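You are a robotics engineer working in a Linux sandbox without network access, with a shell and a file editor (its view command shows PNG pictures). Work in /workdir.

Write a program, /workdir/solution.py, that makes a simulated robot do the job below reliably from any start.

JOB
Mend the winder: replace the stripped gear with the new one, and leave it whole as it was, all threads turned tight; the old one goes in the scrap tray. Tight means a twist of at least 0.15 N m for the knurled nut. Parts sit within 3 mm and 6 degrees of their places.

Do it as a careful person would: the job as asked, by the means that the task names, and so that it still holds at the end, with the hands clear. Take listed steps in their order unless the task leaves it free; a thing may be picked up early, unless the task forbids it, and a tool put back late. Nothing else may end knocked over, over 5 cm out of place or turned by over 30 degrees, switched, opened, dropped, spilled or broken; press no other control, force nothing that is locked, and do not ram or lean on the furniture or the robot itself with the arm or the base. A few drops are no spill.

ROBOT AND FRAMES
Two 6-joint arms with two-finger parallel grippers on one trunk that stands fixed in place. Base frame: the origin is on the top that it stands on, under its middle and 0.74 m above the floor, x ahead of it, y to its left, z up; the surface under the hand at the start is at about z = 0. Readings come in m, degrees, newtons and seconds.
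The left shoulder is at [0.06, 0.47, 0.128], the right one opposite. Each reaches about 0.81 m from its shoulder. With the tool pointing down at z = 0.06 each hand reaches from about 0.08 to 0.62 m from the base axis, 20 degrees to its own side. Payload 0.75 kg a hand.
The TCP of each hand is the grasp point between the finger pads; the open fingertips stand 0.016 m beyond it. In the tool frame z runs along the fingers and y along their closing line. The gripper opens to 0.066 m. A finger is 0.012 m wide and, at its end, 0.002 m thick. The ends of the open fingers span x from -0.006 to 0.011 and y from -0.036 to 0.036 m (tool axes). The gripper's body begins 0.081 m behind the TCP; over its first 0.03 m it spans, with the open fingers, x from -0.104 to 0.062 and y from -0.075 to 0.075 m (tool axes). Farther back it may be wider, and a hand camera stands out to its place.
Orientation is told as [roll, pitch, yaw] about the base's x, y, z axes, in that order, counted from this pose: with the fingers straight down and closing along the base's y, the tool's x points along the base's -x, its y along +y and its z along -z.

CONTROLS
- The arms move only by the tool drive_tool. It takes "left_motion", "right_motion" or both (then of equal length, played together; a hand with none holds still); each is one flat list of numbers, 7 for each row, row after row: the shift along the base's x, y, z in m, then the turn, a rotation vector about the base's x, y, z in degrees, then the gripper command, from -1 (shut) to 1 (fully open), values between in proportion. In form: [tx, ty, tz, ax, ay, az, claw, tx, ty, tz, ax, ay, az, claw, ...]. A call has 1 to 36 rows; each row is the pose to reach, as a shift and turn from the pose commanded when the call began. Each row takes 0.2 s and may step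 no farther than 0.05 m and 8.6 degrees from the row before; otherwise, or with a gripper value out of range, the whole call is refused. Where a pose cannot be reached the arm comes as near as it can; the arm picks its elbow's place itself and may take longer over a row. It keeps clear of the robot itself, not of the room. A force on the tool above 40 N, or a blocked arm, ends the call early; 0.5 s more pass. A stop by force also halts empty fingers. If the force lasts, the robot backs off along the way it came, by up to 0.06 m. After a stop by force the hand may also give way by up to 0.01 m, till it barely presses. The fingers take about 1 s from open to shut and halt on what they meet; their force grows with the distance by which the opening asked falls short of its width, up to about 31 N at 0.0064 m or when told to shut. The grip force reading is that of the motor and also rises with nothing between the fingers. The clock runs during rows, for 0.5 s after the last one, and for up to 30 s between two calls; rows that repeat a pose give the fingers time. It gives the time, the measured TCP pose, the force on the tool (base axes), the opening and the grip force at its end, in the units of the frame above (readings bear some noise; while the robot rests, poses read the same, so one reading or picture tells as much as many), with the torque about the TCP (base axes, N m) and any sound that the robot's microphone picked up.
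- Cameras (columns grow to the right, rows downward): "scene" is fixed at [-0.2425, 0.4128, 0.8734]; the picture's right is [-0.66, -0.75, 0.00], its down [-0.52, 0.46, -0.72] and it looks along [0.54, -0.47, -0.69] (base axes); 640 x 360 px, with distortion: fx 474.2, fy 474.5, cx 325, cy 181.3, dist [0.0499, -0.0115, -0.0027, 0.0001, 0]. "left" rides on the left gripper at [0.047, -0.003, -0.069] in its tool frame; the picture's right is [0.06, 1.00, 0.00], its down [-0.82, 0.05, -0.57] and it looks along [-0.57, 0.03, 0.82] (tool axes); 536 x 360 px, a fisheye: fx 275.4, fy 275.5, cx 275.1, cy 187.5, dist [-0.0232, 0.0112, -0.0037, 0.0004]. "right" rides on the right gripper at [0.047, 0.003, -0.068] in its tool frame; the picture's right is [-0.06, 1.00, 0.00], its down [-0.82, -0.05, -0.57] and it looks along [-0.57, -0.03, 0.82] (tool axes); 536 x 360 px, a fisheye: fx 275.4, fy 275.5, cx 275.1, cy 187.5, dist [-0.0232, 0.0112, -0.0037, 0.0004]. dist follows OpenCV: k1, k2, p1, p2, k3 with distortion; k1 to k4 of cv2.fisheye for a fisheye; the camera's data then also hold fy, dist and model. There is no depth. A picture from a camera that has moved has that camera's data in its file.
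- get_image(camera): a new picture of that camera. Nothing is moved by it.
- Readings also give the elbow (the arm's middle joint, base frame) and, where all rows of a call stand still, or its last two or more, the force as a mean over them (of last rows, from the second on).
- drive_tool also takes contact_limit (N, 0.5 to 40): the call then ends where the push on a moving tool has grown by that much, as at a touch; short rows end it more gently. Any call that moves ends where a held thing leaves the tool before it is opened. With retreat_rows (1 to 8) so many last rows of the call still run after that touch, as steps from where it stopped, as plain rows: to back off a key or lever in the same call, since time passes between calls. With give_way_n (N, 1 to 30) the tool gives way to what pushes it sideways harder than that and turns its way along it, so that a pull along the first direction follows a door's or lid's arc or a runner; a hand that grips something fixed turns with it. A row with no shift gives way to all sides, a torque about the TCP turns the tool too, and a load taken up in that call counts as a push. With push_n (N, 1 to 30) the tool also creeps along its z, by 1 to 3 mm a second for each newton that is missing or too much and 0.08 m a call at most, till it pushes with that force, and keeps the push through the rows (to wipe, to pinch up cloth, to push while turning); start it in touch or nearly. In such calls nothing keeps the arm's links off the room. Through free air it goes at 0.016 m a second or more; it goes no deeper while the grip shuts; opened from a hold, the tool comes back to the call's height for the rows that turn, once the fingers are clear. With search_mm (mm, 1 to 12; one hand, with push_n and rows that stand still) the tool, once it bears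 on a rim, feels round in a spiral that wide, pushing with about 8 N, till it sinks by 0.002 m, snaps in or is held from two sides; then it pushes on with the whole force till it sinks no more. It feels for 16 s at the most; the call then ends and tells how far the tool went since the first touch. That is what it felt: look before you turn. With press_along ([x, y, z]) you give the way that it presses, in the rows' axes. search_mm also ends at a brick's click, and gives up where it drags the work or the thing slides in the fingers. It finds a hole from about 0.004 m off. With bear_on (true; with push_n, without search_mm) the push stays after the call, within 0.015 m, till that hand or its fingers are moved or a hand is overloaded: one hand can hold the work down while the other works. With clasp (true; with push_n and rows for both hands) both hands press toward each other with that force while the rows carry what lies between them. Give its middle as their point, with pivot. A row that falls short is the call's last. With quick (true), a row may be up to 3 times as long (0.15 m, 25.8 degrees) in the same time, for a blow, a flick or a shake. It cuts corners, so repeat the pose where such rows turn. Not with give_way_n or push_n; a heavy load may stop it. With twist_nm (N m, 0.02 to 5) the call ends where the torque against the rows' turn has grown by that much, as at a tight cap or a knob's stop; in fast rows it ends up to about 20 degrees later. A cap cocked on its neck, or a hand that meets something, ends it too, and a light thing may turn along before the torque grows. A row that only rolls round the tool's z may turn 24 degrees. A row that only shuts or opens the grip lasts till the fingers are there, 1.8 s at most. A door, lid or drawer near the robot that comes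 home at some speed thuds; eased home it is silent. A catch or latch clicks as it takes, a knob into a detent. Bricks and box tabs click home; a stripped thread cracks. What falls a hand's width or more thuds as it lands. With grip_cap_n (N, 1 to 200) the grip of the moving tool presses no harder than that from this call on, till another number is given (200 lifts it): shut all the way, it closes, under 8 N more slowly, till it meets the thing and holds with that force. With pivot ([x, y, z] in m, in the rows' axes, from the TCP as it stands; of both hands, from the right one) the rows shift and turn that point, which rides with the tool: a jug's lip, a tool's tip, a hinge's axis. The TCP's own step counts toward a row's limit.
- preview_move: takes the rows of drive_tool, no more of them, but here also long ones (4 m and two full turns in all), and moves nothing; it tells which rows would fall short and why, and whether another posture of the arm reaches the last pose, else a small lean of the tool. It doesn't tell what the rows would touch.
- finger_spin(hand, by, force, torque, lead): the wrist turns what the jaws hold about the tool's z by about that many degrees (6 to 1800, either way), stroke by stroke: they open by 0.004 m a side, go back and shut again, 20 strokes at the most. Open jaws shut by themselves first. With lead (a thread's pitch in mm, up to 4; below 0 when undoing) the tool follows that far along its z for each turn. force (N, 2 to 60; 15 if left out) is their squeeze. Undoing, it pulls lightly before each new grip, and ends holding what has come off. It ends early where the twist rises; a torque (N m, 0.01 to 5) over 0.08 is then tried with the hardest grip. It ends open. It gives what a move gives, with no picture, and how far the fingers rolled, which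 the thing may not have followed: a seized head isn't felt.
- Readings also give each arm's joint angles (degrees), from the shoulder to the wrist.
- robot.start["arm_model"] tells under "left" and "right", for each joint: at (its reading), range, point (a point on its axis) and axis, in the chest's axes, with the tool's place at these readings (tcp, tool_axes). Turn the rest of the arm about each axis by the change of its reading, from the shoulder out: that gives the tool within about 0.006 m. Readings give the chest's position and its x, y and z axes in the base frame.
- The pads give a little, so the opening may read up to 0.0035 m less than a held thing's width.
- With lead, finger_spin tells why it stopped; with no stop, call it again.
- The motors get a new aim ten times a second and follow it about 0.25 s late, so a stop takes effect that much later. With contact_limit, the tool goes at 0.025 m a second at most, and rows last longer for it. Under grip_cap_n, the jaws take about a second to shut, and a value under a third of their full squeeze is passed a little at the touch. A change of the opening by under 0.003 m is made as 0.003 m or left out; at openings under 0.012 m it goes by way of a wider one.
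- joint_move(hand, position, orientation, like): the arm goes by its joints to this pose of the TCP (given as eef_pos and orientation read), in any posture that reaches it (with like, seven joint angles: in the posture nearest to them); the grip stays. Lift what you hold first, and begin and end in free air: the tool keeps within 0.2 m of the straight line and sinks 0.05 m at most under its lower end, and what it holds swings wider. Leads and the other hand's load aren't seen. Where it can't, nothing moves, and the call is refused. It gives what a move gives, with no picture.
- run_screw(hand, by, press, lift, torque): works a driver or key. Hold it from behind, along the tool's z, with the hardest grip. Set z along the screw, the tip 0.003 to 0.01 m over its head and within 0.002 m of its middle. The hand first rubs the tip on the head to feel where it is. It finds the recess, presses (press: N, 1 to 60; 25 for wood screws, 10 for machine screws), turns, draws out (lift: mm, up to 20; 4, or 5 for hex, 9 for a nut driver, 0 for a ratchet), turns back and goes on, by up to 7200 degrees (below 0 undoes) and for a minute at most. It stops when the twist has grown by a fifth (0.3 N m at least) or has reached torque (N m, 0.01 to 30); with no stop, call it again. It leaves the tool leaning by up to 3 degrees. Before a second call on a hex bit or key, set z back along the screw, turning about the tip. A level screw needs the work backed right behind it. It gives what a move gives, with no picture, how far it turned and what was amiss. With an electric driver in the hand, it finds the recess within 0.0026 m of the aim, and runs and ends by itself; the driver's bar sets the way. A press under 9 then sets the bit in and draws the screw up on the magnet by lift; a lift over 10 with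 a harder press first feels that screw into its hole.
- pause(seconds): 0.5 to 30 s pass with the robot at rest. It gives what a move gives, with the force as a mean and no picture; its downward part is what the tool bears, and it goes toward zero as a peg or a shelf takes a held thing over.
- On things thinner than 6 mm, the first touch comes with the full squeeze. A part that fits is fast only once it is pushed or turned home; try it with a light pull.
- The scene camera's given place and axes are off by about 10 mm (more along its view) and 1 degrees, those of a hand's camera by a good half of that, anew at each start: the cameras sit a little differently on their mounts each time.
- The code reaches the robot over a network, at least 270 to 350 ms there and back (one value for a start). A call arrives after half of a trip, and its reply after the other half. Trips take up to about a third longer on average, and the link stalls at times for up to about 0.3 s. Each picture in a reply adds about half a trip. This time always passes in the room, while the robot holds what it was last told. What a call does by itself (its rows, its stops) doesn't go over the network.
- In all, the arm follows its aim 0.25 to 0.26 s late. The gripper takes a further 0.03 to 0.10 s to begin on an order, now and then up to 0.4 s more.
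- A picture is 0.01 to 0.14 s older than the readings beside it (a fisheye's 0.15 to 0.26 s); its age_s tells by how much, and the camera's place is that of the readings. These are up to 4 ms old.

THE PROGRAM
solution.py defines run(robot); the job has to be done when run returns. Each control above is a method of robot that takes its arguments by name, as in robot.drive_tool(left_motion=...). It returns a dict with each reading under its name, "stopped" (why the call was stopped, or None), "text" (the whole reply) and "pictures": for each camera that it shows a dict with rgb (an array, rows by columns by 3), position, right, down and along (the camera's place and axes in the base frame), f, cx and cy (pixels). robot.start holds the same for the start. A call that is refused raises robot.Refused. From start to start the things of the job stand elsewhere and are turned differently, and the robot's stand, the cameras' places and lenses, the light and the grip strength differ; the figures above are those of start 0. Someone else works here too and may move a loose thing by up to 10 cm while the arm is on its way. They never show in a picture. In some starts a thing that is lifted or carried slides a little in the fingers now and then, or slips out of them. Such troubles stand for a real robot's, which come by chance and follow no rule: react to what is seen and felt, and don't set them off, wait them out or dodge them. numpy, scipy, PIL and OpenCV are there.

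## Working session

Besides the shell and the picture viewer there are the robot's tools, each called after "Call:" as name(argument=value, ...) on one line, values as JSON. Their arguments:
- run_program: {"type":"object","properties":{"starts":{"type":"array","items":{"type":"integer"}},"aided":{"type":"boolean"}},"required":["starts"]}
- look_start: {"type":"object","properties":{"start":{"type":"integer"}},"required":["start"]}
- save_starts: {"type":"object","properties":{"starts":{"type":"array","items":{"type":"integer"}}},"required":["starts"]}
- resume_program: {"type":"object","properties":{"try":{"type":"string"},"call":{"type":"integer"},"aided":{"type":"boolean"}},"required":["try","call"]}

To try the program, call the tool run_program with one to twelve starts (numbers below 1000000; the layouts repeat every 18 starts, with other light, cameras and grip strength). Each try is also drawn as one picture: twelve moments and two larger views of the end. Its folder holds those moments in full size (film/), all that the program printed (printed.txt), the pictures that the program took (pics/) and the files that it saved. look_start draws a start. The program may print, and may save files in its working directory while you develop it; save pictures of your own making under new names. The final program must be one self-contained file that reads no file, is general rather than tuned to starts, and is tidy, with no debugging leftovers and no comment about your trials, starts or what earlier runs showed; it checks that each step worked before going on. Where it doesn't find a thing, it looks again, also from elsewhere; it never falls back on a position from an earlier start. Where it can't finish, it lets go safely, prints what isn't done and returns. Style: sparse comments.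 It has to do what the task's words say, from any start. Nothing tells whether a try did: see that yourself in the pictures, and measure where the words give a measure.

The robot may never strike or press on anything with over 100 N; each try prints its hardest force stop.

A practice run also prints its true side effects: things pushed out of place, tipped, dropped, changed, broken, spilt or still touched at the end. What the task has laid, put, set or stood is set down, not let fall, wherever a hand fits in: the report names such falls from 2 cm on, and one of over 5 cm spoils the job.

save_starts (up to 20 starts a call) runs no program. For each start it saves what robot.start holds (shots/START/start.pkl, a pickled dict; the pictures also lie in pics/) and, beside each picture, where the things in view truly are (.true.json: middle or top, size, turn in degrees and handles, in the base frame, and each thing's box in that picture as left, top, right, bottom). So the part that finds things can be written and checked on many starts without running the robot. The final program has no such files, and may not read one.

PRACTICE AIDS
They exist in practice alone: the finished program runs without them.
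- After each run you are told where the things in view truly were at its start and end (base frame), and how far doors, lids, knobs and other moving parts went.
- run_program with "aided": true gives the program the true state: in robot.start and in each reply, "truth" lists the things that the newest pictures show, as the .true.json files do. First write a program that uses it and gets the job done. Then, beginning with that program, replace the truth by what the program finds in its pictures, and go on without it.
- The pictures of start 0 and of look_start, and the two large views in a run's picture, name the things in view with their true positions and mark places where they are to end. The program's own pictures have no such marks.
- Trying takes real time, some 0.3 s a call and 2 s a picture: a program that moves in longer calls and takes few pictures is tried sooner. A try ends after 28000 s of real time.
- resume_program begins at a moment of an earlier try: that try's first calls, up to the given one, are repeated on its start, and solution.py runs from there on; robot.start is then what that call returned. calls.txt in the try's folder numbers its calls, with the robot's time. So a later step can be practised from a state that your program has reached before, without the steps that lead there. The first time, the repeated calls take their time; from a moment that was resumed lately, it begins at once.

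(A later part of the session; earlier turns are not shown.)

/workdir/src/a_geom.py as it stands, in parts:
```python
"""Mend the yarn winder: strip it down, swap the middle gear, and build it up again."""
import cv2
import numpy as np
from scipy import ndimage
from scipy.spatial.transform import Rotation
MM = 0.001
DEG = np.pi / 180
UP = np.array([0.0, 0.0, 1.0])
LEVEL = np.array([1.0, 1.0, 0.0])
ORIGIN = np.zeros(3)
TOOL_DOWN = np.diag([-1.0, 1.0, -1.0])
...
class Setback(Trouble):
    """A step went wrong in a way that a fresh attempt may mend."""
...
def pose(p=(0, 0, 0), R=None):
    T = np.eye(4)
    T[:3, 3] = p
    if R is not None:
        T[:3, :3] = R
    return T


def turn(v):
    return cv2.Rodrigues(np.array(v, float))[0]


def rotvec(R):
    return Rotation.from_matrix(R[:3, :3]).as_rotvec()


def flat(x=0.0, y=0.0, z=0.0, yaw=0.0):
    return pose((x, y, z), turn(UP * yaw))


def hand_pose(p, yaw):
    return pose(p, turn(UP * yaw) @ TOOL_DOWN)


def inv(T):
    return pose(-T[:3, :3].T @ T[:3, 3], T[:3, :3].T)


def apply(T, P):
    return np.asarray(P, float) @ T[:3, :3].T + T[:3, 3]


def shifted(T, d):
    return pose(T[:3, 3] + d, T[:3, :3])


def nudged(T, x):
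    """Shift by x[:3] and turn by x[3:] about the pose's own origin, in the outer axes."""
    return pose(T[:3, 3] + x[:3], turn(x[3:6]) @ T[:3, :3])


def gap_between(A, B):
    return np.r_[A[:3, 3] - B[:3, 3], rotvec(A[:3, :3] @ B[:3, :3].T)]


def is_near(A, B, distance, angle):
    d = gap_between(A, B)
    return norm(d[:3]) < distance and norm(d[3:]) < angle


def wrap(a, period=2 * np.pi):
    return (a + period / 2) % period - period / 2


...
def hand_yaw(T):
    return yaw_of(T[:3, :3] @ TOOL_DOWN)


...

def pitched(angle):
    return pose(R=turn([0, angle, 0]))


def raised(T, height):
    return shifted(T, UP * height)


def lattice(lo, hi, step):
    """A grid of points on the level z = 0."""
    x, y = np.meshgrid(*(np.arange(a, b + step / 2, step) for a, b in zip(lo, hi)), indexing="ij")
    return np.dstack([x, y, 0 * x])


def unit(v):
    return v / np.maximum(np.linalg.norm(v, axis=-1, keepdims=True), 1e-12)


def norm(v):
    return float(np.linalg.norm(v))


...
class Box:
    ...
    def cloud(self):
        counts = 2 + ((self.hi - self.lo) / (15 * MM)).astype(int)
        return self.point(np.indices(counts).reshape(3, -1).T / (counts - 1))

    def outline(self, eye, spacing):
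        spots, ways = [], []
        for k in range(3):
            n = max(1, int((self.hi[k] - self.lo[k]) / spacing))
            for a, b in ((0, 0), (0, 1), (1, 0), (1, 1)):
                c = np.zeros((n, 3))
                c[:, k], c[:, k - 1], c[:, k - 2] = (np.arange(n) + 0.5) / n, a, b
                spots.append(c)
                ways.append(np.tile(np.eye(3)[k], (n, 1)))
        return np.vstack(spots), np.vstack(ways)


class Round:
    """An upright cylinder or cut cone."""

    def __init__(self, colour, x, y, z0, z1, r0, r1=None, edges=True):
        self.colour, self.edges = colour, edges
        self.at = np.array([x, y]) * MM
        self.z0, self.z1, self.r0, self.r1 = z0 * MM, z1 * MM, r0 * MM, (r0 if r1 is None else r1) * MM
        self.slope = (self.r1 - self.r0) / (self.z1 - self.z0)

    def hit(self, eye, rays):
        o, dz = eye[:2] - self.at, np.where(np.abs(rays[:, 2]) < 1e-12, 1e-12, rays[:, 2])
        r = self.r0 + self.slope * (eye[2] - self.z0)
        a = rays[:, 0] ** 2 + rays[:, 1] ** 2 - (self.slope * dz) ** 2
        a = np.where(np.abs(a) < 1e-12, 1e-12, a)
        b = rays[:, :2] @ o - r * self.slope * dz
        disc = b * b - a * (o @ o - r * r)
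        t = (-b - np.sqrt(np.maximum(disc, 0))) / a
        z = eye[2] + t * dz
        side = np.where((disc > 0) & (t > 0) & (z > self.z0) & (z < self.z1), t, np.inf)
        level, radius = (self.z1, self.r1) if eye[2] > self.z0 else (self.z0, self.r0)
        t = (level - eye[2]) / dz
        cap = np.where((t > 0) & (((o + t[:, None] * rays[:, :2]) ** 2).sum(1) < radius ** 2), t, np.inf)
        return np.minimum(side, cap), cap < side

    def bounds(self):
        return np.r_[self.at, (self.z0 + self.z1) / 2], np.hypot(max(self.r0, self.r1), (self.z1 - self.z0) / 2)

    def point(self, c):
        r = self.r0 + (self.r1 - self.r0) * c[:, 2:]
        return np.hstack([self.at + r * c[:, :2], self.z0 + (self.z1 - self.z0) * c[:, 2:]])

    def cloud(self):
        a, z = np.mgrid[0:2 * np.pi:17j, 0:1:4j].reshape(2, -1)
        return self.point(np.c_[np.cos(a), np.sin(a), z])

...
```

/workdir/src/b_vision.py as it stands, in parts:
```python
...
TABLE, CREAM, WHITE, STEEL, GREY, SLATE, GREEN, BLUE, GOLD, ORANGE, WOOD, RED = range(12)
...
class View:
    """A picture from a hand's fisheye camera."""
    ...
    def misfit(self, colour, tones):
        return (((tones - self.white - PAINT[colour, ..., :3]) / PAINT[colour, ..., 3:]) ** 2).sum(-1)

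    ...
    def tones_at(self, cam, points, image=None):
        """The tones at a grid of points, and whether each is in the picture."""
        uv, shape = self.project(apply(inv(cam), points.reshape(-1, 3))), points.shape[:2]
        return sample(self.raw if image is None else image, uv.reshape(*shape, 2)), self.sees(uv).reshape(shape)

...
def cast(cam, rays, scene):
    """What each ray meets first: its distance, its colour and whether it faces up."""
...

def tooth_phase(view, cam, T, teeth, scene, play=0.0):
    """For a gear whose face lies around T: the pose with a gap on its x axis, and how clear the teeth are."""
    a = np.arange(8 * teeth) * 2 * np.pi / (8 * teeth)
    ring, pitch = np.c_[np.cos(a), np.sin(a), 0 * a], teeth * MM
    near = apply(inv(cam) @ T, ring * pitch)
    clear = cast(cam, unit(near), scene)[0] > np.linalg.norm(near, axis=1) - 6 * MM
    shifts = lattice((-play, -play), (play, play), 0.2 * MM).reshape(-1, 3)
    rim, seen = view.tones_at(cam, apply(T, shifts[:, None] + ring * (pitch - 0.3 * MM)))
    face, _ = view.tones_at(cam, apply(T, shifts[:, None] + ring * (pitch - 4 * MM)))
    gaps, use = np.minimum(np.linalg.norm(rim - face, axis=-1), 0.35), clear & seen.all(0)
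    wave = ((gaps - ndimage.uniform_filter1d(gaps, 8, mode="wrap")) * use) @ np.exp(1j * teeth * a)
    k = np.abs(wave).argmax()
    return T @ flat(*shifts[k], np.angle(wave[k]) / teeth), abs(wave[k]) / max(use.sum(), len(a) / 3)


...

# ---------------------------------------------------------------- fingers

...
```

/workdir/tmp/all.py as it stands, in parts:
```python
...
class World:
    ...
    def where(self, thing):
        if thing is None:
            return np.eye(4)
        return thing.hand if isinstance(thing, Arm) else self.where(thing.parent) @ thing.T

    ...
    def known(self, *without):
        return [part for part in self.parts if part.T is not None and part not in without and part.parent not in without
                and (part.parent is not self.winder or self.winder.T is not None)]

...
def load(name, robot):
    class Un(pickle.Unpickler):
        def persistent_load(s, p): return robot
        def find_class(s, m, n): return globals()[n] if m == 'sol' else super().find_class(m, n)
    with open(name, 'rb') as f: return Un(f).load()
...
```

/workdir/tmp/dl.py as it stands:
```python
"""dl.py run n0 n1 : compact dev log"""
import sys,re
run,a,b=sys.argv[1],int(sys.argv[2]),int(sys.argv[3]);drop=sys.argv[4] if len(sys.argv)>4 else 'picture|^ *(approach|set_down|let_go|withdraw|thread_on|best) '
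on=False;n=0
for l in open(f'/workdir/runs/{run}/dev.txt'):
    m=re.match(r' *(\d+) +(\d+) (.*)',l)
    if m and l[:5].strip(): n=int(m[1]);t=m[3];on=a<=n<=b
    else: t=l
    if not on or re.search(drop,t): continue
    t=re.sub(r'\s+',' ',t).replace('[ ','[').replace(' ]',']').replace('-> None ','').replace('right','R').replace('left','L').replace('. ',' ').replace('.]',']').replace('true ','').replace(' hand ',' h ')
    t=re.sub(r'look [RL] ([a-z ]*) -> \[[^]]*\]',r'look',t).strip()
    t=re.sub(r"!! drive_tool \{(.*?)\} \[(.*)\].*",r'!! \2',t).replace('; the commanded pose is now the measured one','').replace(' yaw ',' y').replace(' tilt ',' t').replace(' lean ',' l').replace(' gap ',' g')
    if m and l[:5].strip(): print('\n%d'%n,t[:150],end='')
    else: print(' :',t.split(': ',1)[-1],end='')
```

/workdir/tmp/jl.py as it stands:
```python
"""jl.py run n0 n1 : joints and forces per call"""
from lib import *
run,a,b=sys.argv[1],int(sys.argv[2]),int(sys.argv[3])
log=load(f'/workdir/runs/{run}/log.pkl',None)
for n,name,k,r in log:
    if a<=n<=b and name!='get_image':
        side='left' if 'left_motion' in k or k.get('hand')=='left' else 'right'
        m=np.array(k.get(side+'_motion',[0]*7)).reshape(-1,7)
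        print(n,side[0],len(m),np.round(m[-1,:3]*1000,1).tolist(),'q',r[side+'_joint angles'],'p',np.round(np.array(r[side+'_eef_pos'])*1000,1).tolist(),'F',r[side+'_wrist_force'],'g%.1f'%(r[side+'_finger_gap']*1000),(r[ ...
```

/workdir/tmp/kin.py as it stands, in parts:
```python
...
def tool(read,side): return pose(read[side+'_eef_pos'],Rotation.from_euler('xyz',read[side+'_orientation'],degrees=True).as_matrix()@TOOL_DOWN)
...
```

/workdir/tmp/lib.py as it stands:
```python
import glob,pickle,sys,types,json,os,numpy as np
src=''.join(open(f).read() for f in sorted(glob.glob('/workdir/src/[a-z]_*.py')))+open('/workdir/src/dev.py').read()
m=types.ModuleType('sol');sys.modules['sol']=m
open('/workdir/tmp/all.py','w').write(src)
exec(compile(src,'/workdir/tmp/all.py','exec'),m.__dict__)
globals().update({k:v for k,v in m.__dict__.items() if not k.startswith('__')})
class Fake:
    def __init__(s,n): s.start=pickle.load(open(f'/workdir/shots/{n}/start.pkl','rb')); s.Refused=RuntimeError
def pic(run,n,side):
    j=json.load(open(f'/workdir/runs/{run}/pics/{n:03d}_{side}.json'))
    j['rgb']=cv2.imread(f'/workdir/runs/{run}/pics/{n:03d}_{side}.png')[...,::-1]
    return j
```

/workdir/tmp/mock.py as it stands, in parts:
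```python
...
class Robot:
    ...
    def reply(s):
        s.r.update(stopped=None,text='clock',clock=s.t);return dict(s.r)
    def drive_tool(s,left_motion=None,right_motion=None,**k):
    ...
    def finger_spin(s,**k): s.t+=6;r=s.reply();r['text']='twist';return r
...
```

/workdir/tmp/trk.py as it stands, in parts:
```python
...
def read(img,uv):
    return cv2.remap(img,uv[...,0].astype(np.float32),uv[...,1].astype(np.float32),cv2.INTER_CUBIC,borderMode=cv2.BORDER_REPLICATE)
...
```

```bash
cd /workdir; python tmp/jl.py 014_start19 408 425 2>&1 | cut -c1-220 || true; PYTHONPATH=$PYTHONPATH:tmp python tmp/jl.py 014_start19 446 458 | cut -c1-220; python tmp/dl.py 014_start19 400 430 | cut -c1-200; grep -i hardest runs/014*/dev.txt | cut -c1-330 | head -8
```

```text
408 l 5 [0.4, -0.9, 0.0] q [68.5, 18.8, 0.0, 88.7, 0.2, 71.6, 166.8] p [221.5, 58.5, 103.1] F [0.4, -1.5, -0.8] g23.0 
409 l 5 [-1.1, -0.5, 0.0] q [68.5, 18.7, 0.0, 88.7, 0.5, 71.1, 167.5] p [221.2, 56.5, 103.2] F [0.4, -2.4, -0.2] g23.0 
410 l 5 [0.1, 2.4, -20.2] q [68.5, 19.4, 0.0, 89.7, 0.6, 70.1, 167.3] p [220.4, 58.3, 93.1] F [-0.7, 0.4, 1.3] g23.0 
411 l 5 [-0.2, -0.2, -10.5] q [68.5, 19.9, 0.0, 90.5, 0.6, 68.8, 167.3] p [220.1, 58.3, 85.5] F [-1.4, 1.4, 9.1] g23.0 
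412 l 4 [0.3, 0.1, -3.0] q [68.5, 19.9, 0.0, 90.6, 0.6, 68.6, 167.3] p [220.1, 58.2, 85.3] F [-3.1, 2.5, 11.8] g23.0 
413 l 4 [0.0, -0.0, -3.0] q [68.5, 19.7, 0.0, 90.8, 0.6, 68.2, 167.3] p [220.0, 58.0, 85.2] F [-3.1, 4.0, 15.4] g23.0 
414 l 5 [-1.3, -0.7, -2.8] q [68.6, 20.0, 0.0, 90.6, 0.5, 68.5, 167.7] p [219.8, 57.6, 84.1] F [-3.0, 6.1, 16.2] g23.0 
415 l 5 [0.4, 0.3, -3.2] q [68.7, 19.6, 0.0, 91.3, 0.3, 67.5, 167.6] p [219.8, 57.6, 83.8] F [-4.1, 6.4, 19.5] g23.0 
416 l 6 [1.8, 0.7, -3.0] q [68.7, 19.9, 0.0, 91.1, 0.2, 67.8, 167.5] p [220.0, 57.4, 83.2] F [-3.9, 8.5, 21.2] g23.0 
417 l 6 [-0.7, -0.3, -3.0] q [68.7, 20.2, 0.0, 91.0, 0.3, 67.5, 167.5] p [220.0, 56.2, 80.7] F [-5.4, 7.7, 21.1] g23.0 
418 l 6 [0.8, 0.3, -3.1] q [68.8, 20.1, 0.0, 91.8, 0.3, 66.1, 168.0] p [220.3, 55.5, 78.4] F [-4.6, 6.7, 21.6] g23.0 
419 l 6 [-0.1, -0.0, -3.0] q [68.8, 20.5, 0.0, 91.6, 0.3, 66.1, 167.2] p [220.4, 54.5, 75.9] F [-5.0, 6.3, 21.6] g22.7 
420 l 7 [0.1, 0.0, -3.1] q [68.9, 20.7, 0.0, 92.1, 0.1, 64.3, 167.9] p [220.9, 51.5, 72.1] F [-2.5, 0.8, 18.2] g21.2 
421 l 7 [-1.1, 0.5, -3.0] q [68.8, 21.3, 0.0, 91.7, 0.5, 64.3, 167.3] p [221.3, 49.9, 69.0] F [-1.5, -2.4, 18.0] g20.5 
422 l 2 [0.9, -11.7, 24.0] q [68.8, 21.4, 0.0, 91.5, 0.5, 64.7, 167.4] p [221.1, 50.1, 69.4] F [0.2, -1.2, -0.6] g20.2 
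423 l 1 [0.0, 0.0, 0.0] q [68.8, 21.4, 0.0, 91.5, 0.5, 64.6, 167.3] p [221.2, 49.9, 69.5] F [-0.3, -0.6, 0.0] g38.2 
424 l 6 [-0.3, 0.6, 74.8] q [68.8, 17.8, 0.0, 83.7, 0.5, 76.6, 167.3] p [220.9, 51.0, 136.5] F [1.1, 0.3, -2.3] g38.2 
446 r 4 [0.2, 0.1, -10.0] q [66.5, 22.9, 0.0, 78.0, 3.1, 79.6, 1.2] p [235.2, -39.6, 125.2] F [-0.7, -1.3, 7.3] g33.8 
447 r 4 [0.1, -0.0, -3.0] q [66.5, 22.8, 0.0, 78.1, 3.1, 79.4, 1.2] p [235.5, -39.4, 125.1] F [-0.5, -1.0, 12.5] g33.8 
448 r 4 [-0.1, 0.1, -3.0] q [66.5, 22.7, 0.0, 78.3, 3.1, 79.0, 1.2] p [235.4, -39.2, 125.1] F [-2.0, -2.1, 14.3] g33.8 
449 r 5 [0.3, -0.1, -3.0] q [66.5, 22.3, 0.0, 79.0, 3.1, 78.2, 1.1] p [235.4, -39.0, 125.0] F [-0.7, -2.0, 16.2] g33.8 
450 r 5 [-0.5, 0.2, -3.1] q [66.8, 22.3, 0.0, 79.0, 2.7, 78.1, 1.6] p [234.9, -38.7, 124.8] F [-1.5, -2.8, 17.2] g33.8 
451 r 6 [1.8, -0.6, -3.0] q [66.8, 22.2, 0.0, 79.4, 2.8, 77.2, 1.3] p [235.3, -37.5, 123.7] F [-2.0, -1.6, 19.7] g33.8 
452 r 6 [0.0, 0.0, -3.0] q [66.8, 22.1, 0.0, 79.6, 2.8, 77.1, 1.6] p [235.2, -37.7, 123.7] F [-2.4, -3.2, 20.1] g33.8 
453 r 7 [0.6, -0.2, -3.0] q [66.8, 21.9, 0.0, 79.8, 2.8, 76.7, 1.3] p [235.4, -37.4, 123.7] F [-3.5, -4.4, 25.7] g33.8 
454 r 8 [0.0, 0.0, -3.0] q [66.8, 21.9, 0.0, 79.8, 2.8, 76.6, 1.1] p [235.4, -37.2, 123.7] F [-2.7, -5.9, 30.0] g33.8 
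455 r 8 [0.0, 0.0, -3.0] q [66.8, 21.7, 0.0, 80.1, 2.8, 76.2, 1.4] p [235.3, -37.2, 123.6] F [-5.6, -6.6, 31.6] g33.8 
456 r 2 [-0.7, 4.7, 37.1] q [66.8, 21.7, 0.0, 80.2, 2.8, 76.3, 1.4] p [235.4, -37.7, 123.8] F [-0.5, 0.0, 0.3] g33.8 
457 r 1 [0.0, 0.0, 0.0] q [66.7, 21.7, 0.0, 80.2, 2.8, 76.2, 1.3] p [235.4, -37.4, 123.9] F [0.4, 2.1, 0.1] g51.8 
458 r 5 [-1.0, -2.0, 67.7] q [66.7, 20.0, 0.0, 71.3, 2.8, 86.7, 1.6] p [235.1, -38.8, 183.7] F [-0.2, -0.3, -2.7] g51.8 

401 settle [222.7 52.9 103.1]/100 -> True miss [-0.3 0.6 -0.6]
402 look winder 0.91 crank 0.84 : [-77.3 0.8 107] y0 t1 | err [-0.3 -2 1.2] y0.3 t0.7
402 settle [222.8 52.9 103]/100 -> False miss [0.7 0.5 -0.5]
405 settle [222.8 52.9 103]/100 -> False miss [0.7 -0.6 -0.9]
406 look winder 0.89 crank 0.88 : [-79.2 1.1 107] y-1 t2 | err [0.2 -1.8 1.1] y1.2 t0.5
406 settle [222.9 52.7 103.2]/100 -> False miss [0.7 -0.7 -0.8]
409 settle [222.9 52.7 103.2]/100 -> False miss [-0.4 1.9 -1.5]
410 lower L [222.9 52.7 94.7]/100 0.09668 -> True h [222.5 53 94.5]/100 l1.8 j7 -167 Fz 1.3 g23.0
414 !! 'heard: snap'
421 lower L [222.9 52.7 84.2]/100 0.07318 30 12 -> True h [223.3 44.4 70.4]/100 l3.8 j7 -167 Fz 18.7 g20.5
423 jaws 0.0382 h [223.2 44.5 70.9]/100 l3.6 j7 -167 Fz -0.2 g38.2
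425 look winder 0.85 : [-77.5 -0.2 89] y0 t0 | err [7.2 -1 -14.8] y-0.2 t2.3
425 ===== 12 fit the cone
425 take cone [240.3 -41.9 56]/-79
426 travel L [300 446.5 280]/0 0.066 h [298 449 281.8]/1 l0.3 j7 -4 Fz -1.4 g65.9
427 travel R [139.1 -222 128.1]/72 0.0576 h [140.2 -228.6 128.9]/73 l0.8 j7 1 Fz 0.3 g58.0
428 look winder 0.80 cone 0.77 : [197.8 -130.1 47] y-27 t0 | err [2.5 -1.1 0.4] y-0.5 t1.4
430 look winder 0.75 cone 0.62 : [197.8 -130.1 47] y-27 t0 | err [2.2 -1.3 0.1] y-0.5 t1.3
runs/014_start18/dev.txt: 191   413        !! drive_tool {} ['stops so far: 1, the hardest at 49 N', 'stopped in row 10 (right hand): the force on the tool passed its limit at 49 N (the readings are from after the stop); the commanded pose is now the measured one'] stopped in row 10 (right hand): the force on the tool passed its
runs/014_start18/dev.txt: 192   416        !! drive_tool {} ['stops so far: 2, the hardest at 49 N', 'stopped in row 11 (right hand): the force on the tool passed its limit at 47 N (the readings are from after the stop); the commanded pose is now the measured one'] stopped in row 11 (right hand): the force on the tool passed its
runs/014_start18/dev.txt: 193   420        !! drive_tool {} ["right hand out of reach, approached as far as the arm can: row 12 (row 12: the arm would meet the robot's body; short by 0.003 m and 0.0 degrees)", 'stops so far: 3, the hardest at 49 N', 'stopped in row 12 (right hand): the force on the tool passed its limit at 40 N 
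runs/014_start25/dev.txt: 290   574      !! drive_tool {} ['stops so far: 1, the hardest at 40 N', 'stopped in row 1 (right hand): the force on the tool passed its limit at 40 N (the readings are from after the stop); the commanded pose is now the measured one'] stopped in row 1 (right hand): the force on the tool passed its lim
runs/014_start25/dev.txt: 291   575        !! drive_tool {} ['stops so far: 1, the hardest at 40 N'] 
runs/014_start25/dev.txt: 292   577        !! drive_tool {} ['stops so far: 1, the hardest at 40 N'] 
runs/014_start25/dev.txt: 294   580      !! drive_tool {} ['stops so far: 1, the hardest at 40 N'] 
runs/014_start25/dev.txt: 296   583        !! drive_tool {} ['stops so far: 1, the hardest at 40 N'] 
```

```bash
cd /workdir; cat > tmp/k.py <<'E'
from lib import *
for f in sorted(glob.glob('/workdir/runs/01*/log.pkl')):
    log=load(f,None);run=f.split('/')[-2]
    prev=None;out=[];grip=[]
    for n,name,k,r in log:
        if name=='get_image': continue
        side='left' if 'left_motion' in k or k.get('hand')=='left' else 'right'
        if r.get('heard') and 'snap' in str(r['heard']): out.append((n,side,prev[side+'_wrist_force'][2],r[side+'_wrist_force'][2],r[side+'_finger_gap'],r['heard']))
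        if r[side+'_grasp_force']>10: grip.append(r[side+'_grasp_force'])
        prev=r
    print(run,out,'grip %.1f'%np.median(grip) if grip else '',{str(r['heard']) for n,name,k,r in log if r.get('heard')})
E
PYTHONPATH=$PYTHONPATH:tmp python tmp/k.py; ls runs/00[5-9]*/ | grep -v '^[cs][0-9]' | head -30; grep -l snap runs/*/printed.txt runs/*/calls.txt runs/*/dev.txt 2>/dev/null
```

```text
010_start10 [] grip 32.9 set()
011_start10 []  set()
011_start28 []  set()
012_start10 [] grip 33.0 {'pop'}
012_start28 [] grip 33.0 {'pop'}
012_start46 [] grip 32.9 {'pop'}
012_start64 [] grip 32.9 {'pop'}
013_start0 []  set()
013_start1 []  set()
013_start11 []  set()
013_start13 []  set()
013_start2 []  set()
013_start3 []  set()
013_start4 []  set()
013_start5 []  set()
013_start6 []  set()
013_start7 []  set()
013_start8 []  set()
013_start9 []  set()
014_start18 [] grip 33.0 {'pop'}
014_start19 [(414, 'left', 15.4, 16.2, 0.023, 'snap'), (451, 'right', 17.2, 19.7, 0.0338, 'snap')] grip 30.0 {'pop', 'snap'}
014_start25 [] grip 32.9 {'pop'}
014_start26 [] grip 33.0 {'pop'}
014_start28 [] grip 32.9 {'pop'}
runs/005_start10/:
calls.txt
film
film.png
log.pkl
pics
printed.txt
solution.py

runs/007_start10/:
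calls.txt
film
film.png
log.pkl
pics
printed.txt
solution.py

runs/008_start10/:
calls.txt
film
film.png
log.pkl
pics
printed.txt
solution.py

runs/009_start10/:
calls.txt
end.pkl
runs/014_start19/dev.txt
```

```bash
cd /workdir; mkdir -p tmp/old && cp src/*.py tmp/old/ && python - <<'E'
import re
p='src/a_geom.py';s=open(p).read()
s=s.replace('''import cv2
import numpy as np
''','''from contextlib import suppress

import cv2
import numpy as np
''').replace('build it up again."""\nfrom','build it up again."""\nfrom')
s=s.replace('''def pitched(angle):''','''def lean_of(H):
    """The turn that takes a hand from straight down to this pose."""
    return rotvec(H @ inv(hand_pose(ORIGIN, hand_yaw(H))))


def pitched(angle):''')
s=s.replace('''        counts = 2 + ((self.hi - self.lo) / (15 * MM)).astype(int)
''','''        counts = 2 + ((self.hi - self.lo) / (12 * MM)).astype(int)
''')
s=s.replace('''        a, z = np.mgrid[0:2 * np.pi:17j, 0:1:4j].reshape(2, -1)
''','''        a, z = np.mgrid[0:2 * np.pi:17j, 0:1:(2 + int((self.z1 - self.z0) / (12 * MM))) * 1j].reshape(2, -1)
''')
s=s.replace('''        return np.vstack(spots), np.vstack(ways)



class Bore''','''        return np.vstack(spots), np.vstack(ways)


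class Cog(Round):
    """A toothed disc with a gap on its x axis; its teeth count as edges once their turn is known."""

    def __init__(self, colour, height, teeth):
        super().__init__(colour, 0, 0, 0, height, teeth - 2.3, edges=False)
        self.teeth, self.tip = teeth, (teeth + 2) * MM

    def rim(self, xy):
        from_gap = np.abs(wrap(np.arctan2(xy[:, 1], xy[:, 0]) * self.teeth))
        return np.interp(from_gap, [45 * DEG, 148 * DEG], [self.r0, self.tip])

    def hit(self, eye, rays):
        t, cap = super().hit(eye, rays)
        dz = np.where(np.abs(rays[:, 2]) < 1e-12, 1e-12, rays[:, 2])
        for k, level in enumerate(np.linspace(0, self.z1, 9)[::-1 if eye[2] > 0 else 1]):
            s = (level - eye[2]) / dz
            xy = eye[:2] + s[:, None] * rays[:, :2]
            inside = (s > 0) & (s < t) & (np.hypot(*xy.T) < self.rim(xy))
            t, cap = np.where(inside, s, t), np.where(inside, k == 0, cap)
        return t, cap

    def bounds(self):
        return UP * self.z1 / 2, np.hypot(self.tip, self.z1 / 2)

    def point(self, c):
        return np.c_[self.rim(c)[:, None] * c[:, :2], self.z1 * c[:, 2]]

    def outline(self, eye, spacing):
        a = (2 * np.pi * np.arange(self.teeth)[:, None] + np.array([-125, -90, 90, 125, 180]) * DEG).ravel() / self.teeth
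        spots, next_spots = (np.c_[np.cos(b), np.sin(b), np.full(len(a), eye[2] > 0)] for b in (a, a + 1e-4))
        return spots, unit(self.point(next_spots) - self.point(spots))


class Bore''')
open(p,'w').write(s)

p='src/b_vision.py';s=open(p).read()
a=s.index('def tooth_phase');b=s.index('# ---------------------------------------------------------------- fingers')
s=s[:a]+'''def tooth_phase(view, cam, T, cog, scene, play):
    """For a gear near the pose T: its pose with a gap on its x axis, and how clear its teeth are."""
    face = UP * cog.z1 * (apply(inv(T), cam[:3, 3])[2] > 0)
    a = np.arange(8 * cog.teeth) * 2 * np.pi / (8 * cog.teeth)
    ring = np.c_[np.cos(a), np.sin(a), 0 * a]
    near = apply(inv(cam) @ T, face + ring * cog.r0)
    clear = cast(cam, unit(near), scene)[0] > np.linalg.norm(near, axis=1) - 6 * MM
    shifts = lattice((-play, -play), (play, play), 0.4 * MM).reshape(-1, 3)
    rim, seen = view.tones_at(cam, apply(T, face + shifts[:, None] + ring * (cog.r0 + 2 * MM)))
    inner, _ = view.tones_at(cam, apply(T, face + shifts[:, None] + ring * (cog.r0 - 1.7 * MM)))
    gaps, use = np.minimum(np.linalg.norm(rim - inner, axis=-1), 0.35), clear & seen
    wave = ((gaps - ndimage.uniform_filter1d(gaps, 8, mode="wrap")) * use) @ np.exp(1j * cog.teeth * a)
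    k = np.abs(wave).argmax()
    return T @ flat(*shifts[k], np.angle(wave[k]) / cog.teeth), abs(wave[k]) / max(use[k].sum(), len(a) / 3)


class Search:
    """A patch of the table as a picture shows it, in which a thing is sought by its colours and shape."""

    def __init__(self, view, cam, others, thing, centre, span):
        self.cam, self.others, self.thing = cam, others, thing
        cloud = np.vstack([apply(T, solid.cloud()) for T, solids in thing for solid in solids])
        self.middle = (cloud.min(0) + cloud.max(0)) / 2
        self.radius = np.linalg.norm(cloud - self.middle, axis=1).max()
        self.cell = max(self.radius / 24, 1.2 * norm(cam[:3, 3] - centre) / view.f[0])
        self.half, self.play = int(1.7 * self.radius / self.cell) + 3, int(0.4 * self.radius / self.cell) + 1
        self.border = self.half + self.play
        span += self.border * self.cell
        self.grid = lattice((-span, -span), (span, span), self.cell) + centre
        self.rays = unit(apply(inv(cam), self.grid))
        tones, self.seen = view.tones_at(cam, self.grid)
        behind = np.full(self.seen.shape, TABLE)
        self.depth, behind[self.seen], _ = cast(cam, self.rays[self.seen], others)
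        rival = np.minimum(view.misfit(behind, tones), 12)
        self.odds = {c: (((rival - view.misfit(c, tones)) / 6).clip(-1, 1) * self.seen).astype(np.float32)
                     for c in {solid.colour for _, solids in thing for solid in solids}}
        self.alike = np.maximum(np.max(list(self.odds.values()), 0), 0)

    def window(self, image, at, half):
        return image[at[0] - half:at[0] + half + 1, at[1] - half:at[1] + half + 1] if half else image

    def draw(self, T, rays):
        return cast(self.cam, rays, [(T @ M, solids) for M, solids in self.thing])

    def scores(self, at, rest, yaw, half):
        """Draw the thing lying one way at a cell; gives its pose, its area, and how it fits when shifted about."""
        eye, ray = self.cam[:3, 3], self.rays[tuple(at)]
        way, T = self.cam[:3, :3] @ ray, flat(yaw=yaw) @ rest
        ground = max(0, eye[2] + way[2] * cast(self.cam, ray[None], self.others)[0][0])
        ground *= ground < 0.052 and self.radius < 0.07
        middle = apply(T, self.middle)
        T = shifted(T, eye + way * (middle[2] + ground - eye[2]) / way[2] - middle)
        rays = self.window(self.rays, at, self.half)
        colour = self.draw(T, rays.reshape(-1, 3))[1].reshape(rays.shape[:2])
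        inside = colour != TABLE
        halo = ndimage.binary_dilation(inside, iterations=max(2, self.half // 8)) & ~inside
        pairs = [(odds if half else odds.clip(-0.1, 1), colour == c) for c, odds in self.odds.items()]
        pairs.append((-self.alike, halo if half else 0.5 * halo))
        return T, inside, sum(cv2.matchTemplate(self.window(odds, at, half), mask.astype(np.float32), cv2.TM_CCORR)
                              for odds, mask in pairs)

    def match(self, at, rest, yaw):
        """The score, cell, yaw, pose and share of fitting area at the best place near a cell."""
        at = at.clip(self.border, len(self.grid) - self.border - 1)
        T, inside, score = self.scores(at, rest, yaw, self.border)
        step = np.array(np.unravel_index(score.argmax(), score.shape)) - self.play
        area = max((inside & self.window(self.seen, at + step, self.half)).sum(), 0.6 * inside.sum(), 1)
        return score.max(), at + step, yaw, shifted(T, np.r_[step * self.cell, 0]), score.max() / area

    def best(self, rest, yaws):
        """The pose that fits best for the thing lying one way at about one of the yaws, and how well it fits."""
        found, middle = [], np.array(self.seen.shape) // 2
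        maps = np.array([self.scores(middle, rest, yaw, 0)[2] for yaw in yaws])
        top = maps.max(0)
        peaks = np.argwhere((top == ndimage.maximum_filter(top, self.half)) & (top > 0.3 * max(top.max(), 1)))
        for i, j in sorted(peaks, key=lambda at: -top[tuple(at)])[:4]:
            near = np.unique((maps[:, i, j].argmax() + np.array([0, -1, 1, 6, 12, 18])) % len(yaws))
            trial = max((self.match(np.array([i, j]) + self.half, rest, yaw) for yaw in yaws[near]), key=lambda t: t[0])
            for turns in ((0, -10, -5, 5, 10), (0, -2.5, 2.5)) if len(yaws) > 1 else [(0,)]:
                trial = max((self.match(trial[1], rest, trial[2] + d * DEG) for d in turns), key=lambda t: t[0])
            found.append(trial)
        return max(found, key=lambda t: t[0] * np.clip(t[4], 0, 1))[3:] if found else (None, 0)

    def evidence(self, T):
        """How much of the patch the thing explains at a pose, and how far the cells that it covers agree."""
        depth, colour, _ = self.draw(T, self.rays[self.seen])
        odds = np.concatenate([odds[self.seen][(colour == c) & (depth < self.depth + 2 * MM)] for c, odds in self.odds.items()])
        return odds.sum(), odds.sum() / (np.abs(odds).sum() + 5)


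'''+s[b:]
open(p,'w').write(s)
E
cat > src/c_model.py <<'E'


# ---------------------------------------------------------------- the parts, in mm; the winder's x runs from crank to cone

def slack(xy, z, tilt, yaw):
    return np.array([xy * MM, xy * MM, z * MM, tilt * DEG, tilt * DEG, yaw * DEG])


FIXED, LAID, MOUNTED, HELD, TUMBLED = (slack(*s) for s in (
    (0, 0, 0, 0), (4, 0.5, 0.7, 4), (0.5, 3, 1.5, 3), (1.5, 1.5, 2, 2), (10, 12, 10, 10)))
PAD = np.array([0, 0, 8 * MM])


class Grip:
    """A place for the finger pads on a part: x, height and yaw, what the shut fingers read there, and their spare room."""

    def __init__(self, x, z, yaw, width, room=18):
        self.T, self.width, self.opening = flat(x * MM, 0, z * MM, yaw * DEG), width * MM, (width + room) * MM

    def hand(self, yaw=0.0, lean=0.0):
        return self.T @ flat(yaw=yaw) @ pitched(-lean) @ pose(R=TOOL_DOWN) @ pose(-PAD)


class Part:
    """
    home: its place on the winder. period: the turn after which it looks the same, 0 if it is round.
    grip: where it is held when upright; handle: where it is held to be stood up again.
    mouths: its heights on the way home at which a shaft, pin, stud or tooth has to enter.
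    tilts: the ways it can lie, each a turn about x and y and a height; the first is upright.
    """

    def __init__(self, name, solids, home=(0, 0, 0), period=0, grip=None, handle=None, mouths=(), tilts=((0, 0, 0),)):
        self.name, self.solids, self.period, self.grip, self.handle = name, solids, period * DEG, grip, handle
        self.home, self.mouths = pose(np.array(home) * MM), np.array(mouths) * MM
        self.cloud = np.vstack([solid.cloud() for solid in solids])
        self.cog = next((solid for solid in solids if isinstance(solid, Cog)), None)
        self.rests = [raised(self.grounded(pose(R=turn([x * DEG, y * DEG, 0]))), z * MM) for x, y, z in tilts]
        self.seated = self.fallen = False
        self.strokes_out = 0
        self.place(None, None, FIXED)

    def grounded(self, T):
        return raised(T, -apply(T, self.cloud)[:, 2].min())

    def place(self, parent, T, loose):
        """parent carries the part (None is the table); loose is how far T may be off, in the parent's axes."""
        self.parent, self.T, self.slack, self.lost = parent, T, loose, T is None


def tray(colour, x0, x1, y, foot, floor, top, wall):
    walls = [((x0, -y), (x1, wall - y)), ((x0, y - wall), (x1, y)), ((x0, -y), (x0 + wall, y)), ((x1 - wall, -y), (x1, y))]
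    return [Box(colour, (x0, -y, foot), (x1, y, floor), edges=False)] + [Box(colour, (*a, foot), (*b, top)) for a, b in walls]


def make_parts():
    body = [Box(SLATE, (-134.4, -59.6, 3.5), (134.4, 59.6, 17.2)), *tray(CREAM, -120, 90, 51.5, 17.2, 18, 44, 3),
            Round(GREY, -55, 0, 18, 26, 36, edges=False), Round(GREY, -55, 0, 20, 43.5, 11.8), Round(GREY, -55, 0, 20, 78.5, 6.7),
            Round(GREY, 41, 0, 18, 26, 16, edges=False), Round(GREY, 41, 0, 20, 43, 9.5), Round(GREY, 41, 0, 20, 70, 5.8),
            Round(STEEL, 3, 0, 10, 41, 3), Round(STEEL, 115, 30, 17, 98, 1.5, edges=False),
            Box(STEEL, (113, 20, 98), (117, 40, 117), edges=False)]
    for x, y in ((77, -33), (-106, 33)):
        body += [Round(CREAM, x, y, 10, 43.9, 7), Round(STEEL, x, y, 40, 61, 3)]
    cover = [Box(CREAM, (-105, -51.5, 0), (105, 51.5, 4.9)), Box(CREAM, (4.5, -29.6, 3), (15.3, 29.6, 21))]
    crank = [Round(RED, 0, 0, 0, 22, 11.8), Box(RED, (-49, -6.9, 14), (0, 6.9, 20)), Round(WOOD, -49.2, 0, 20.5, 51, 8.7)]
    cone = [Round(GREEN, 0, 0, 0, 15, 12, edges=False), Round(GREEN, 0, 0, 15, 18, 29.9), Round(GREEN, 0, 0, 18, 94, 19.8, 14.5)]
    leaning = [(x, 0, z) for z, tilts in ((0, (0, -14, 14, -28, 28, -42, 42)), (44, (0, -25, 25))) for x in tilts]

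    def nut(name, x, y):
        return Part(name, [Round(GOLD, 0, 0, 0, 13.8, 13.1)], (x, y, 49), 0, Grip(0, 12, 0, 24.4, 17), Grip(0, 7, 0, 24.4),
                    [61], [(0, 0, 0), (0, 90, 0)])

    def gear(name, colour):
        solids = [Cog(colour, 8, 22), Round(colour, 0, 0, 8, 25, 9), Bore(colour, 0, 0, 25, 4.2)]
        return Part(name, solids, (3, 0, 18), 0, Grip(0, 19, 0, 16.6), Grip(0, 4, 0, 46.5), [70, 41, 26],
                    [(0, y, 0) for y in (0, 90, 131, 180)])

    return [
        Part("winder", body, period=360, tilts=[(0, 0, 3.5)]),
        Part("cone", cone, (41, 0, 56), 0, Grip(0, 61, 0, 33.6, 24), Grip(0, 61, 0, 33.6, 24), [70],
             [(0, y, 0) for y in (0, 40, 101)]),
        Part("crank", crank, (-55, 0, 64), 360, Grip(0, 11, 180, 22.7), Grip(-49.2, 38, 0, 16.4), [78.5],
             [(0, -19, 0), (90, 0, 0), (-90, 0, 0), (180, 26, 0)]),
        nut("cone nut", 77, -33),
        nut("crank nut", -106, 33),
        Part("cover", cover, (-15, 0, 44), 360, Grip(9.9, 16, 90, 11.2), None, [78.5, 70, 61], leaning + [(0, -11, 0), (0, 11, 0)]),
        gear("old gear", ORANGE),
        gear("new gear", WHITE),
        Part("scrap tray", tray(RED, -65, 65, 55, 0, 4, 35, 4), period=180),
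        Part("spares tray", tray(BLUE, -60, 60, 60, 0, 4, 14, 4), period=90)]
E
cat > src/d_arm.py <<'E'


# ---------------------------------------------------------------- arms

JOINTS = [0, 1, 3, 4, 5, 6]
LOWEST, HIGHEST = np.array([[-170, -100, 15, -100, 20, -168], [170, 68, 175, 100, 120, 168]]) * DEG
OPEN = 0.066


def read_pose(reply, side):
    R = Rotation.from_euler("xyz", reply[side + "_orientation"], degrees=True).as_matrix()
    return pose(reply[side + "_eef_pos"], R @ TOOL_DOWN)


def hand_cloud(opening):
    """Points on the fingers (their tips first), the camera and the gripper's body, in the tool frame."""
    y = min(opening, OPEN) / MM / 2
    points = [(x, side * out, z) for out, z in ((y + 1, 16), (y + 12, -22), (y + 40, -45)) for x in (-6, 8) for side in (-1, 1)]
    points += [(x, y, -55) for x in (30, 65) for y in (-18, 18)]
    points += [(x, y, -81) for x in range(-100, 61, 32) for y in (-60, -20, 20, 60)]
    points += [(x, y, z) for x in (-60, 60) for y in (-50, 50) for z in (-130, -200)]
    return np.array(points) * MM


class Arm:
    """One arm. Its joints read q and truly stand at q + bias; they are told aim, and sag and stick short of it."""

    def __init__(self, robot, side):
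        self.robot, self.side = robot, side
        start = robot.start
        model, chest = start["arm_model"][side], np.array(start["chest position"])
        self.signs = np.r_[np.ones(5), np.sign(np.dot(model["axis"][6], model["tool_axes"][2]))]
        self.zero = np.array(model["at"])[JOINTS] * DEG * self.signs
        self.points = np.array(model["point"])[JOINTS] + chest
        self.axes = unit(np.array(model["axis"])[JOINTS]) * self.signs[:, None]
        u, _, vt = np.linalg.svd(np.array(model["tool_axes"]).T)
        self.tool = pose(model["tcp"] + chest, u @ vt)
        self.shoulder = self.points[1]
        self.length = norm(self.points[2] - self.points[1]) + norm(self.points[4] - self.points[2])
        self.wrist = norm(self.tool[:3, 3] - self.points[4])
        self.bias, self.snapped = np.zeros(6), False
        self.take(start)
        self.reckon()
        self.mount = inv(read_pose(start, side)) @ View(start["pictures"][side]).told
        self.seen_at, self.opening, self.white = self.q, self.gap, None
        self.rest = hand_pose((0.3, 0.95 * self.shoulder[1], 0.28), 0)

    # ------------------------------------------------------------ geometry

    def chain(self, q):
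        T, points, axes = np.eye(4), [], []
        for p, a, angle in zip(self.points, self.axes, q - self.zero):
            points.append(apply(T, p))
            axes.append(T[:3, :3] @ a)
            R = turn(a * angle)
            T = T @ pose(p - R @ p, R)
        return T @ self.tool, np.array(points), np.array(axes)

    def forward(self, q):
        return self.chain(q)[0]

    def jacobian(self, q):
        T, points, axes = self.chain(q)
        return T, np.vstack([np.cross(axes, T[:3, 3] - points).T, axes.T])

    def solve(self, goal, q):
        for _ in range(25):
            T, J = self.jacobian(q)
            step = np.linalg.solve(J.T @ J + 2e-5 * np.eye(6), J.T @ gap_between(goal, T))
            q = q + step * min(1, 0.3 / max(norm(step), 1e-9))
            if norm(step) < 1e-4:
                break
        return q

    @property
    def hand(self):
        return self.forward(self.q + self.bias)

    def wrist_at(self, T):
        return T[:3, 3] - self.wrist * T[:3, 2]

    def spare_reach(self, T):
        return self.length - norm(self.wrist_at(T) - self.shoulder)

    def bearing(self, p):
        return np.arctan2(p[..., 1] - self.shoulder[1], p[..., 0] - self.shoulder[0])

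    def roll_at(self, T):
        return wrap(self.bearing(T[:3, 3]) - hand_yaw(T))

    def can_reach(self, T):
        if self.spare_reach(T) < 3 * MM:
            return False
        q = self.solve(T, np.array([self.bearing(self.wrist_at(T)), 0.3, 1.5, 0, 1.3, self.roll_at(T)]))
        return is_near(self.forward(q), T, MM, DEG) and (q > LOWEST).all() and (q < HIGHEST).all()

    def within_reach(self, T, margin=4 * MM):
        out = self.wrist_at(T) - self.shoulder
        most = np.sqrt((self.length - margin) ** 2 - out[2] ** 2)
        return shifted(T, out * LEVEL * min(0, most / norm(out[:2]) - 1))

    def leaning(self, T, margin=7 * MM):
        """The pose, with the fingers tipped outward by up to 4 degrees if it takes that to reach it."""
        hinge = flat(*apply(T, PAD), self.bearing(T[:3, 3]))
        lean = np.clip((margin - self.spare_reach(T)) / (0.9 * self.wrist), 0, 4 * DEG)
        return hinge @ pitched(-lean) @ inv(hinge) @ T

    def between(self, start, goal, pace):
        """Even steps from pose to pose, turning the way that keeps the wrist's roll in its range."""
        sweep = wrap(self.bearing(goal[:3, 3]) - self.bearing(start[:3, 3])) - self.roll_at(goal) + self.roll_at(start)
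        shift, yaw, lean = goal[:3, 3] - start[:3, 3], hand_yaw(start), lean_of(start)
        tip = lean_of(goal) - lean
        n = int(np.ceil(max(norm(shift) / pace, norm(tip + UP * sweep) / (7.2 * DEG), 1e-6)))
        return [nudged(hand_pose(start[:3, 3] + t * shift, yaw + t * sweep), np.r_[ORIGIN, lean + t * tip])
                for t in np.linspace(0, 1, n + 1)]

    def by_wrist(self, goal, point, level=0.0):
        """The goal, tipped a little about a point of the hand so that the stiff big joints need not turn back."""
        pivot, wrist = apply(goal, point), self.wrist_at(self.hand)
        stem = self.wrist_at(goal) - pivot
        if norm((wrist - pivot - stem) * LEVEL) > 3.5 * MM or norm(lean_of(goal)) > 10 * DEG:
            return goal
        new = (wrist - pivot) * LEVEL
        new[2] = np.sqrt(stem @ stem - new @ new)
        R = turn(np.cross(unit(stem), unit(new)))
        rise = wrist[2] - pivot[2] - new[2]
        return pose(pivot + R @ (goal[:3, 3] - pivot) + UP * rise * (abs(rise) < level), R @ goal[:3, :3])

    # ------------------------------------------------------------ soft joints

    def give(self, q):
        """How far each joint sags under the arm's weight, and how far it trails its command while it moves."""
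        T, points, axes = self.chain(q)
        levers, hand = np.cross(axes, UP), T[:3, 3] - points[4]
        upper, fore = (points[2] - points[1]) @ levers[1], (points[4] - points[2]) @ levers[1]
        load = fore + 0.74 * upper + 0.13 * hand @ levers[1]
        sag = [0, 0.45 - 3.47 * load, -0.18 - 1.46 * (fore + 0.64 * hand @ levers[1]), *(-2.4 * levers[3:5] @ hand), 0]
        return np.array(sag) * DEG, np.array([0.2, 2.05 * load - 0.12, 0.44, 0.08, 0.05, 0.35]) * DEG

    def take(self, reply):
        """Note a reply's readings; the pose is read more finely than the joints, so it refines them."""
        side, self.stopped = self.side, reply.get("stopped")
        q = np.array(reply[side + "_joint angles"])[JOINTS] * DEG * self.signs
        T, J = self.jacobian(q)
        w = 1 / np.array([0.1 * MM] * 3 + [0.06 * DEG] * 3) ** 2
        error = gap_between(read_pose(reply, side), T)
        self.q = q + np.linalg.solve((J.T * w) @ J + np.eye(6) / (0.08 * DEG) ** 2, (J.T * w) @ error)
        self.gap = reply[side + "_finger_gap"]
        self.borne = reply.get(side + "_mean force", reply[side + "_wrist_force"])[2]
        self.snapped |= "snap" in str(reply.get("heard"))

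    def reckon(self):
        """Guess where the command lies after a call that set it by itself."""
        self.aim, self.unsure = self.q + self.give(self.q)[0], np.full(6, 0.8 * DEG) ** 2
        self.command = self.forward(self.aim)

    def learn(self, start, path):
        """After a move through free air, what the joints missed their goal by tells where the command really lies."""
        moved = np.abs(np.diff([start, *path[:-1], self.q], axis=0)).sum(0)
        self.unsure += (0.003 * moved) ** 2
        error, spread = self.q - path[-1], self.unsure + (0.22 * DEG) ** 2
        if (np.abs(error) > 4 * np.sqrt(spread) + 0.6 * DEG).any():
            self.unsure += error ** 2
            raise Setback(f"the {self.side} hand was held up on its way")
        gain = self.unsure / spread * (moved > np.array([0.3, 0.3, 0.3, -1, -1, 0.3]) * DEG)
        self.aim, self.unsure = self.aim + gain * error, self.unsure * (1 - gain)
        self.command = self.forward(self.aim)

    # ------------------------------------------------------------ moves

    def drive(self, rows, **options):
        """rows: shifts and turns from the present command, each with an opening. False if a twist ended it."""
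        motion = [round(float(v), 5) for d, gap in rows for v in (*d[:3], *d[3:] / DEG, 2 * min(gap, OPEN) / OPEN - 1)]
        try:
            self.take(self.robot.drive_tool(**{self.side + "_motion": motion}, **options))
        except self.robot.Refused as why:
            self.stopped, options = str(why), {}
        self.opening, self.command = rows[-1][1], nudged(self.command, rows[-1][0])
        if self.stopped:
            self.reckon()
            if "twist_nm" not in options:
                raise Setback(self.stopped)
        return not self.stopped

    def send(self, aims, opening=None, **options):
        """Drive through joint commands, a row for each or more where one would be too long."""
        opening, poses = self.opening if opening is None else opening, [self.command]
        for aim in aims:
            last = poses[-1]
            d = gap_between(self.forward(aim), last)
            n = int(np.ceil(max(norm(d[:3]) / 0.048, norm(d[3:]) / (8.4 * DEG), 1e-6)))
            poses += [nudged(last, d * k / n) for k in range(1, n + 1)]
        self.aim = aims[-1]
        while len(poses) > 1:
            steps = [gap_between(T, self.command) for T in poses[1:37]]
            n = next((k for k, d in enumerate(steps) if norm(d[3:]) > 170 * DEG), len(steps))
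            self.drive([(d, opening) for d in steps[:n]], **options)
            poses = poses[n:]

    def move(self, *goals, pace=0.03, free=True, **options):
        """Along straight lines through the goals, each joint told ahead by its sag and friction; free: it touches nothing."""
        path, T, start = [self.q], self.hand, self.q
        for goal in goals:
            d = gap_between(goal, T)
            n = int(np.ceil(max(norm(d[:3]) / pace, norm(d[3:]) / (7.5 * DEG), 1e-6)))
            for k in range(1, n + 1):
                path.append(self.solve(self.within_reach(nudged(T, d * k / n), MM), path[-1] + self.bias) - self.bias)
            T = goal
        q, way, aims = start, np.zeros(6), []
        for step in path[1:]:
            sag, friction = self.give(step)
            going = np.abs(step - q) > 0.04 * DEG
            way, q = np.where(going, np.sign(step - q), way), np.where(going, step, q)
            aims.append(q + sag + way * friction)
        self.send(aims + aims[-1:] * 2 + [q + sag] * free, **options)
        if free:
            self.learn(start, path[1:])

    def rise(self, height, pace=0.02, free=False):
        self.move(self.within_reach(self.leaning(raised(self.hand, height), 3 * MM), 2 * MM), pace=pace, free=free)

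    def glide(self, goal, point=ORIGIN, pace=0.008, **options):
        self.move(self.by_wrist(goal, point), pace=pace, **options)

    def align(self, goal, point, close=1.2 * MM, free=True):
        """Edge a point of the hand up to a nearby goal unless it is as close as it can be set; gives how far off it was."""
        miss, twist = apply(goal, point) - apply(self.hand, point), gap_between(goal, self.hand)[3:]
        if norm(miss) > 15 * MM or norm(twist) > 12 * DEG:
            raise Setback("the work has shifted")
        if norm(miss[:2]) > close or abs(miss[2]) > 2 * MM or norm(twist) > 1.8 * DEG:
            self.move(self.by_wrist(goal, point, 1.5 * MM), pace=0.008, free=free)
        return norm(miss * [1, 1, 0.5])

    def jaws(self, opening):
        self.send([self.aim], opening)

    def relax(self):
        self.send([self.q + self.give(self.q)[0]] * 2)

    def roll(self, *steps, **options):
        """Steps about and along the wrist's own axis: each a reading for its roll, an opening and a depth."""
        axis, rows, last = self.command[:3, 2], [], self.aim[5]
        for angle, opening, depth in steps:
            n = max(1, int(np.ceil(abs(angle - last) / (23 * DEG))))
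            rows += [(np.r_[axis * depth, axis * (a - self.aim[5])], opening) for a in np.linspace(last, angle, n + 1)[1:]]
            last = angle
        done = self.drive(rows, **options)
        if done:
            self.aim = self.solve(self.command, np.r_[self.aim[:5], last])
        return done

    def spin(self, torque):
        """Screw down what lies between the fingers; True if the twist reached the torque."""
        try:
            self.take(self.robot.finger_spin(hand=self.side, by=720, force=20, torque=torque, lead=1))
        except self.robot.Refused as why:
            raise Setback(str(why)) from None
        self.reckon()
        self.opening = self.gap
        return "rose to the torque" in str(self.stopped)
E
```

```text
(no output)
```

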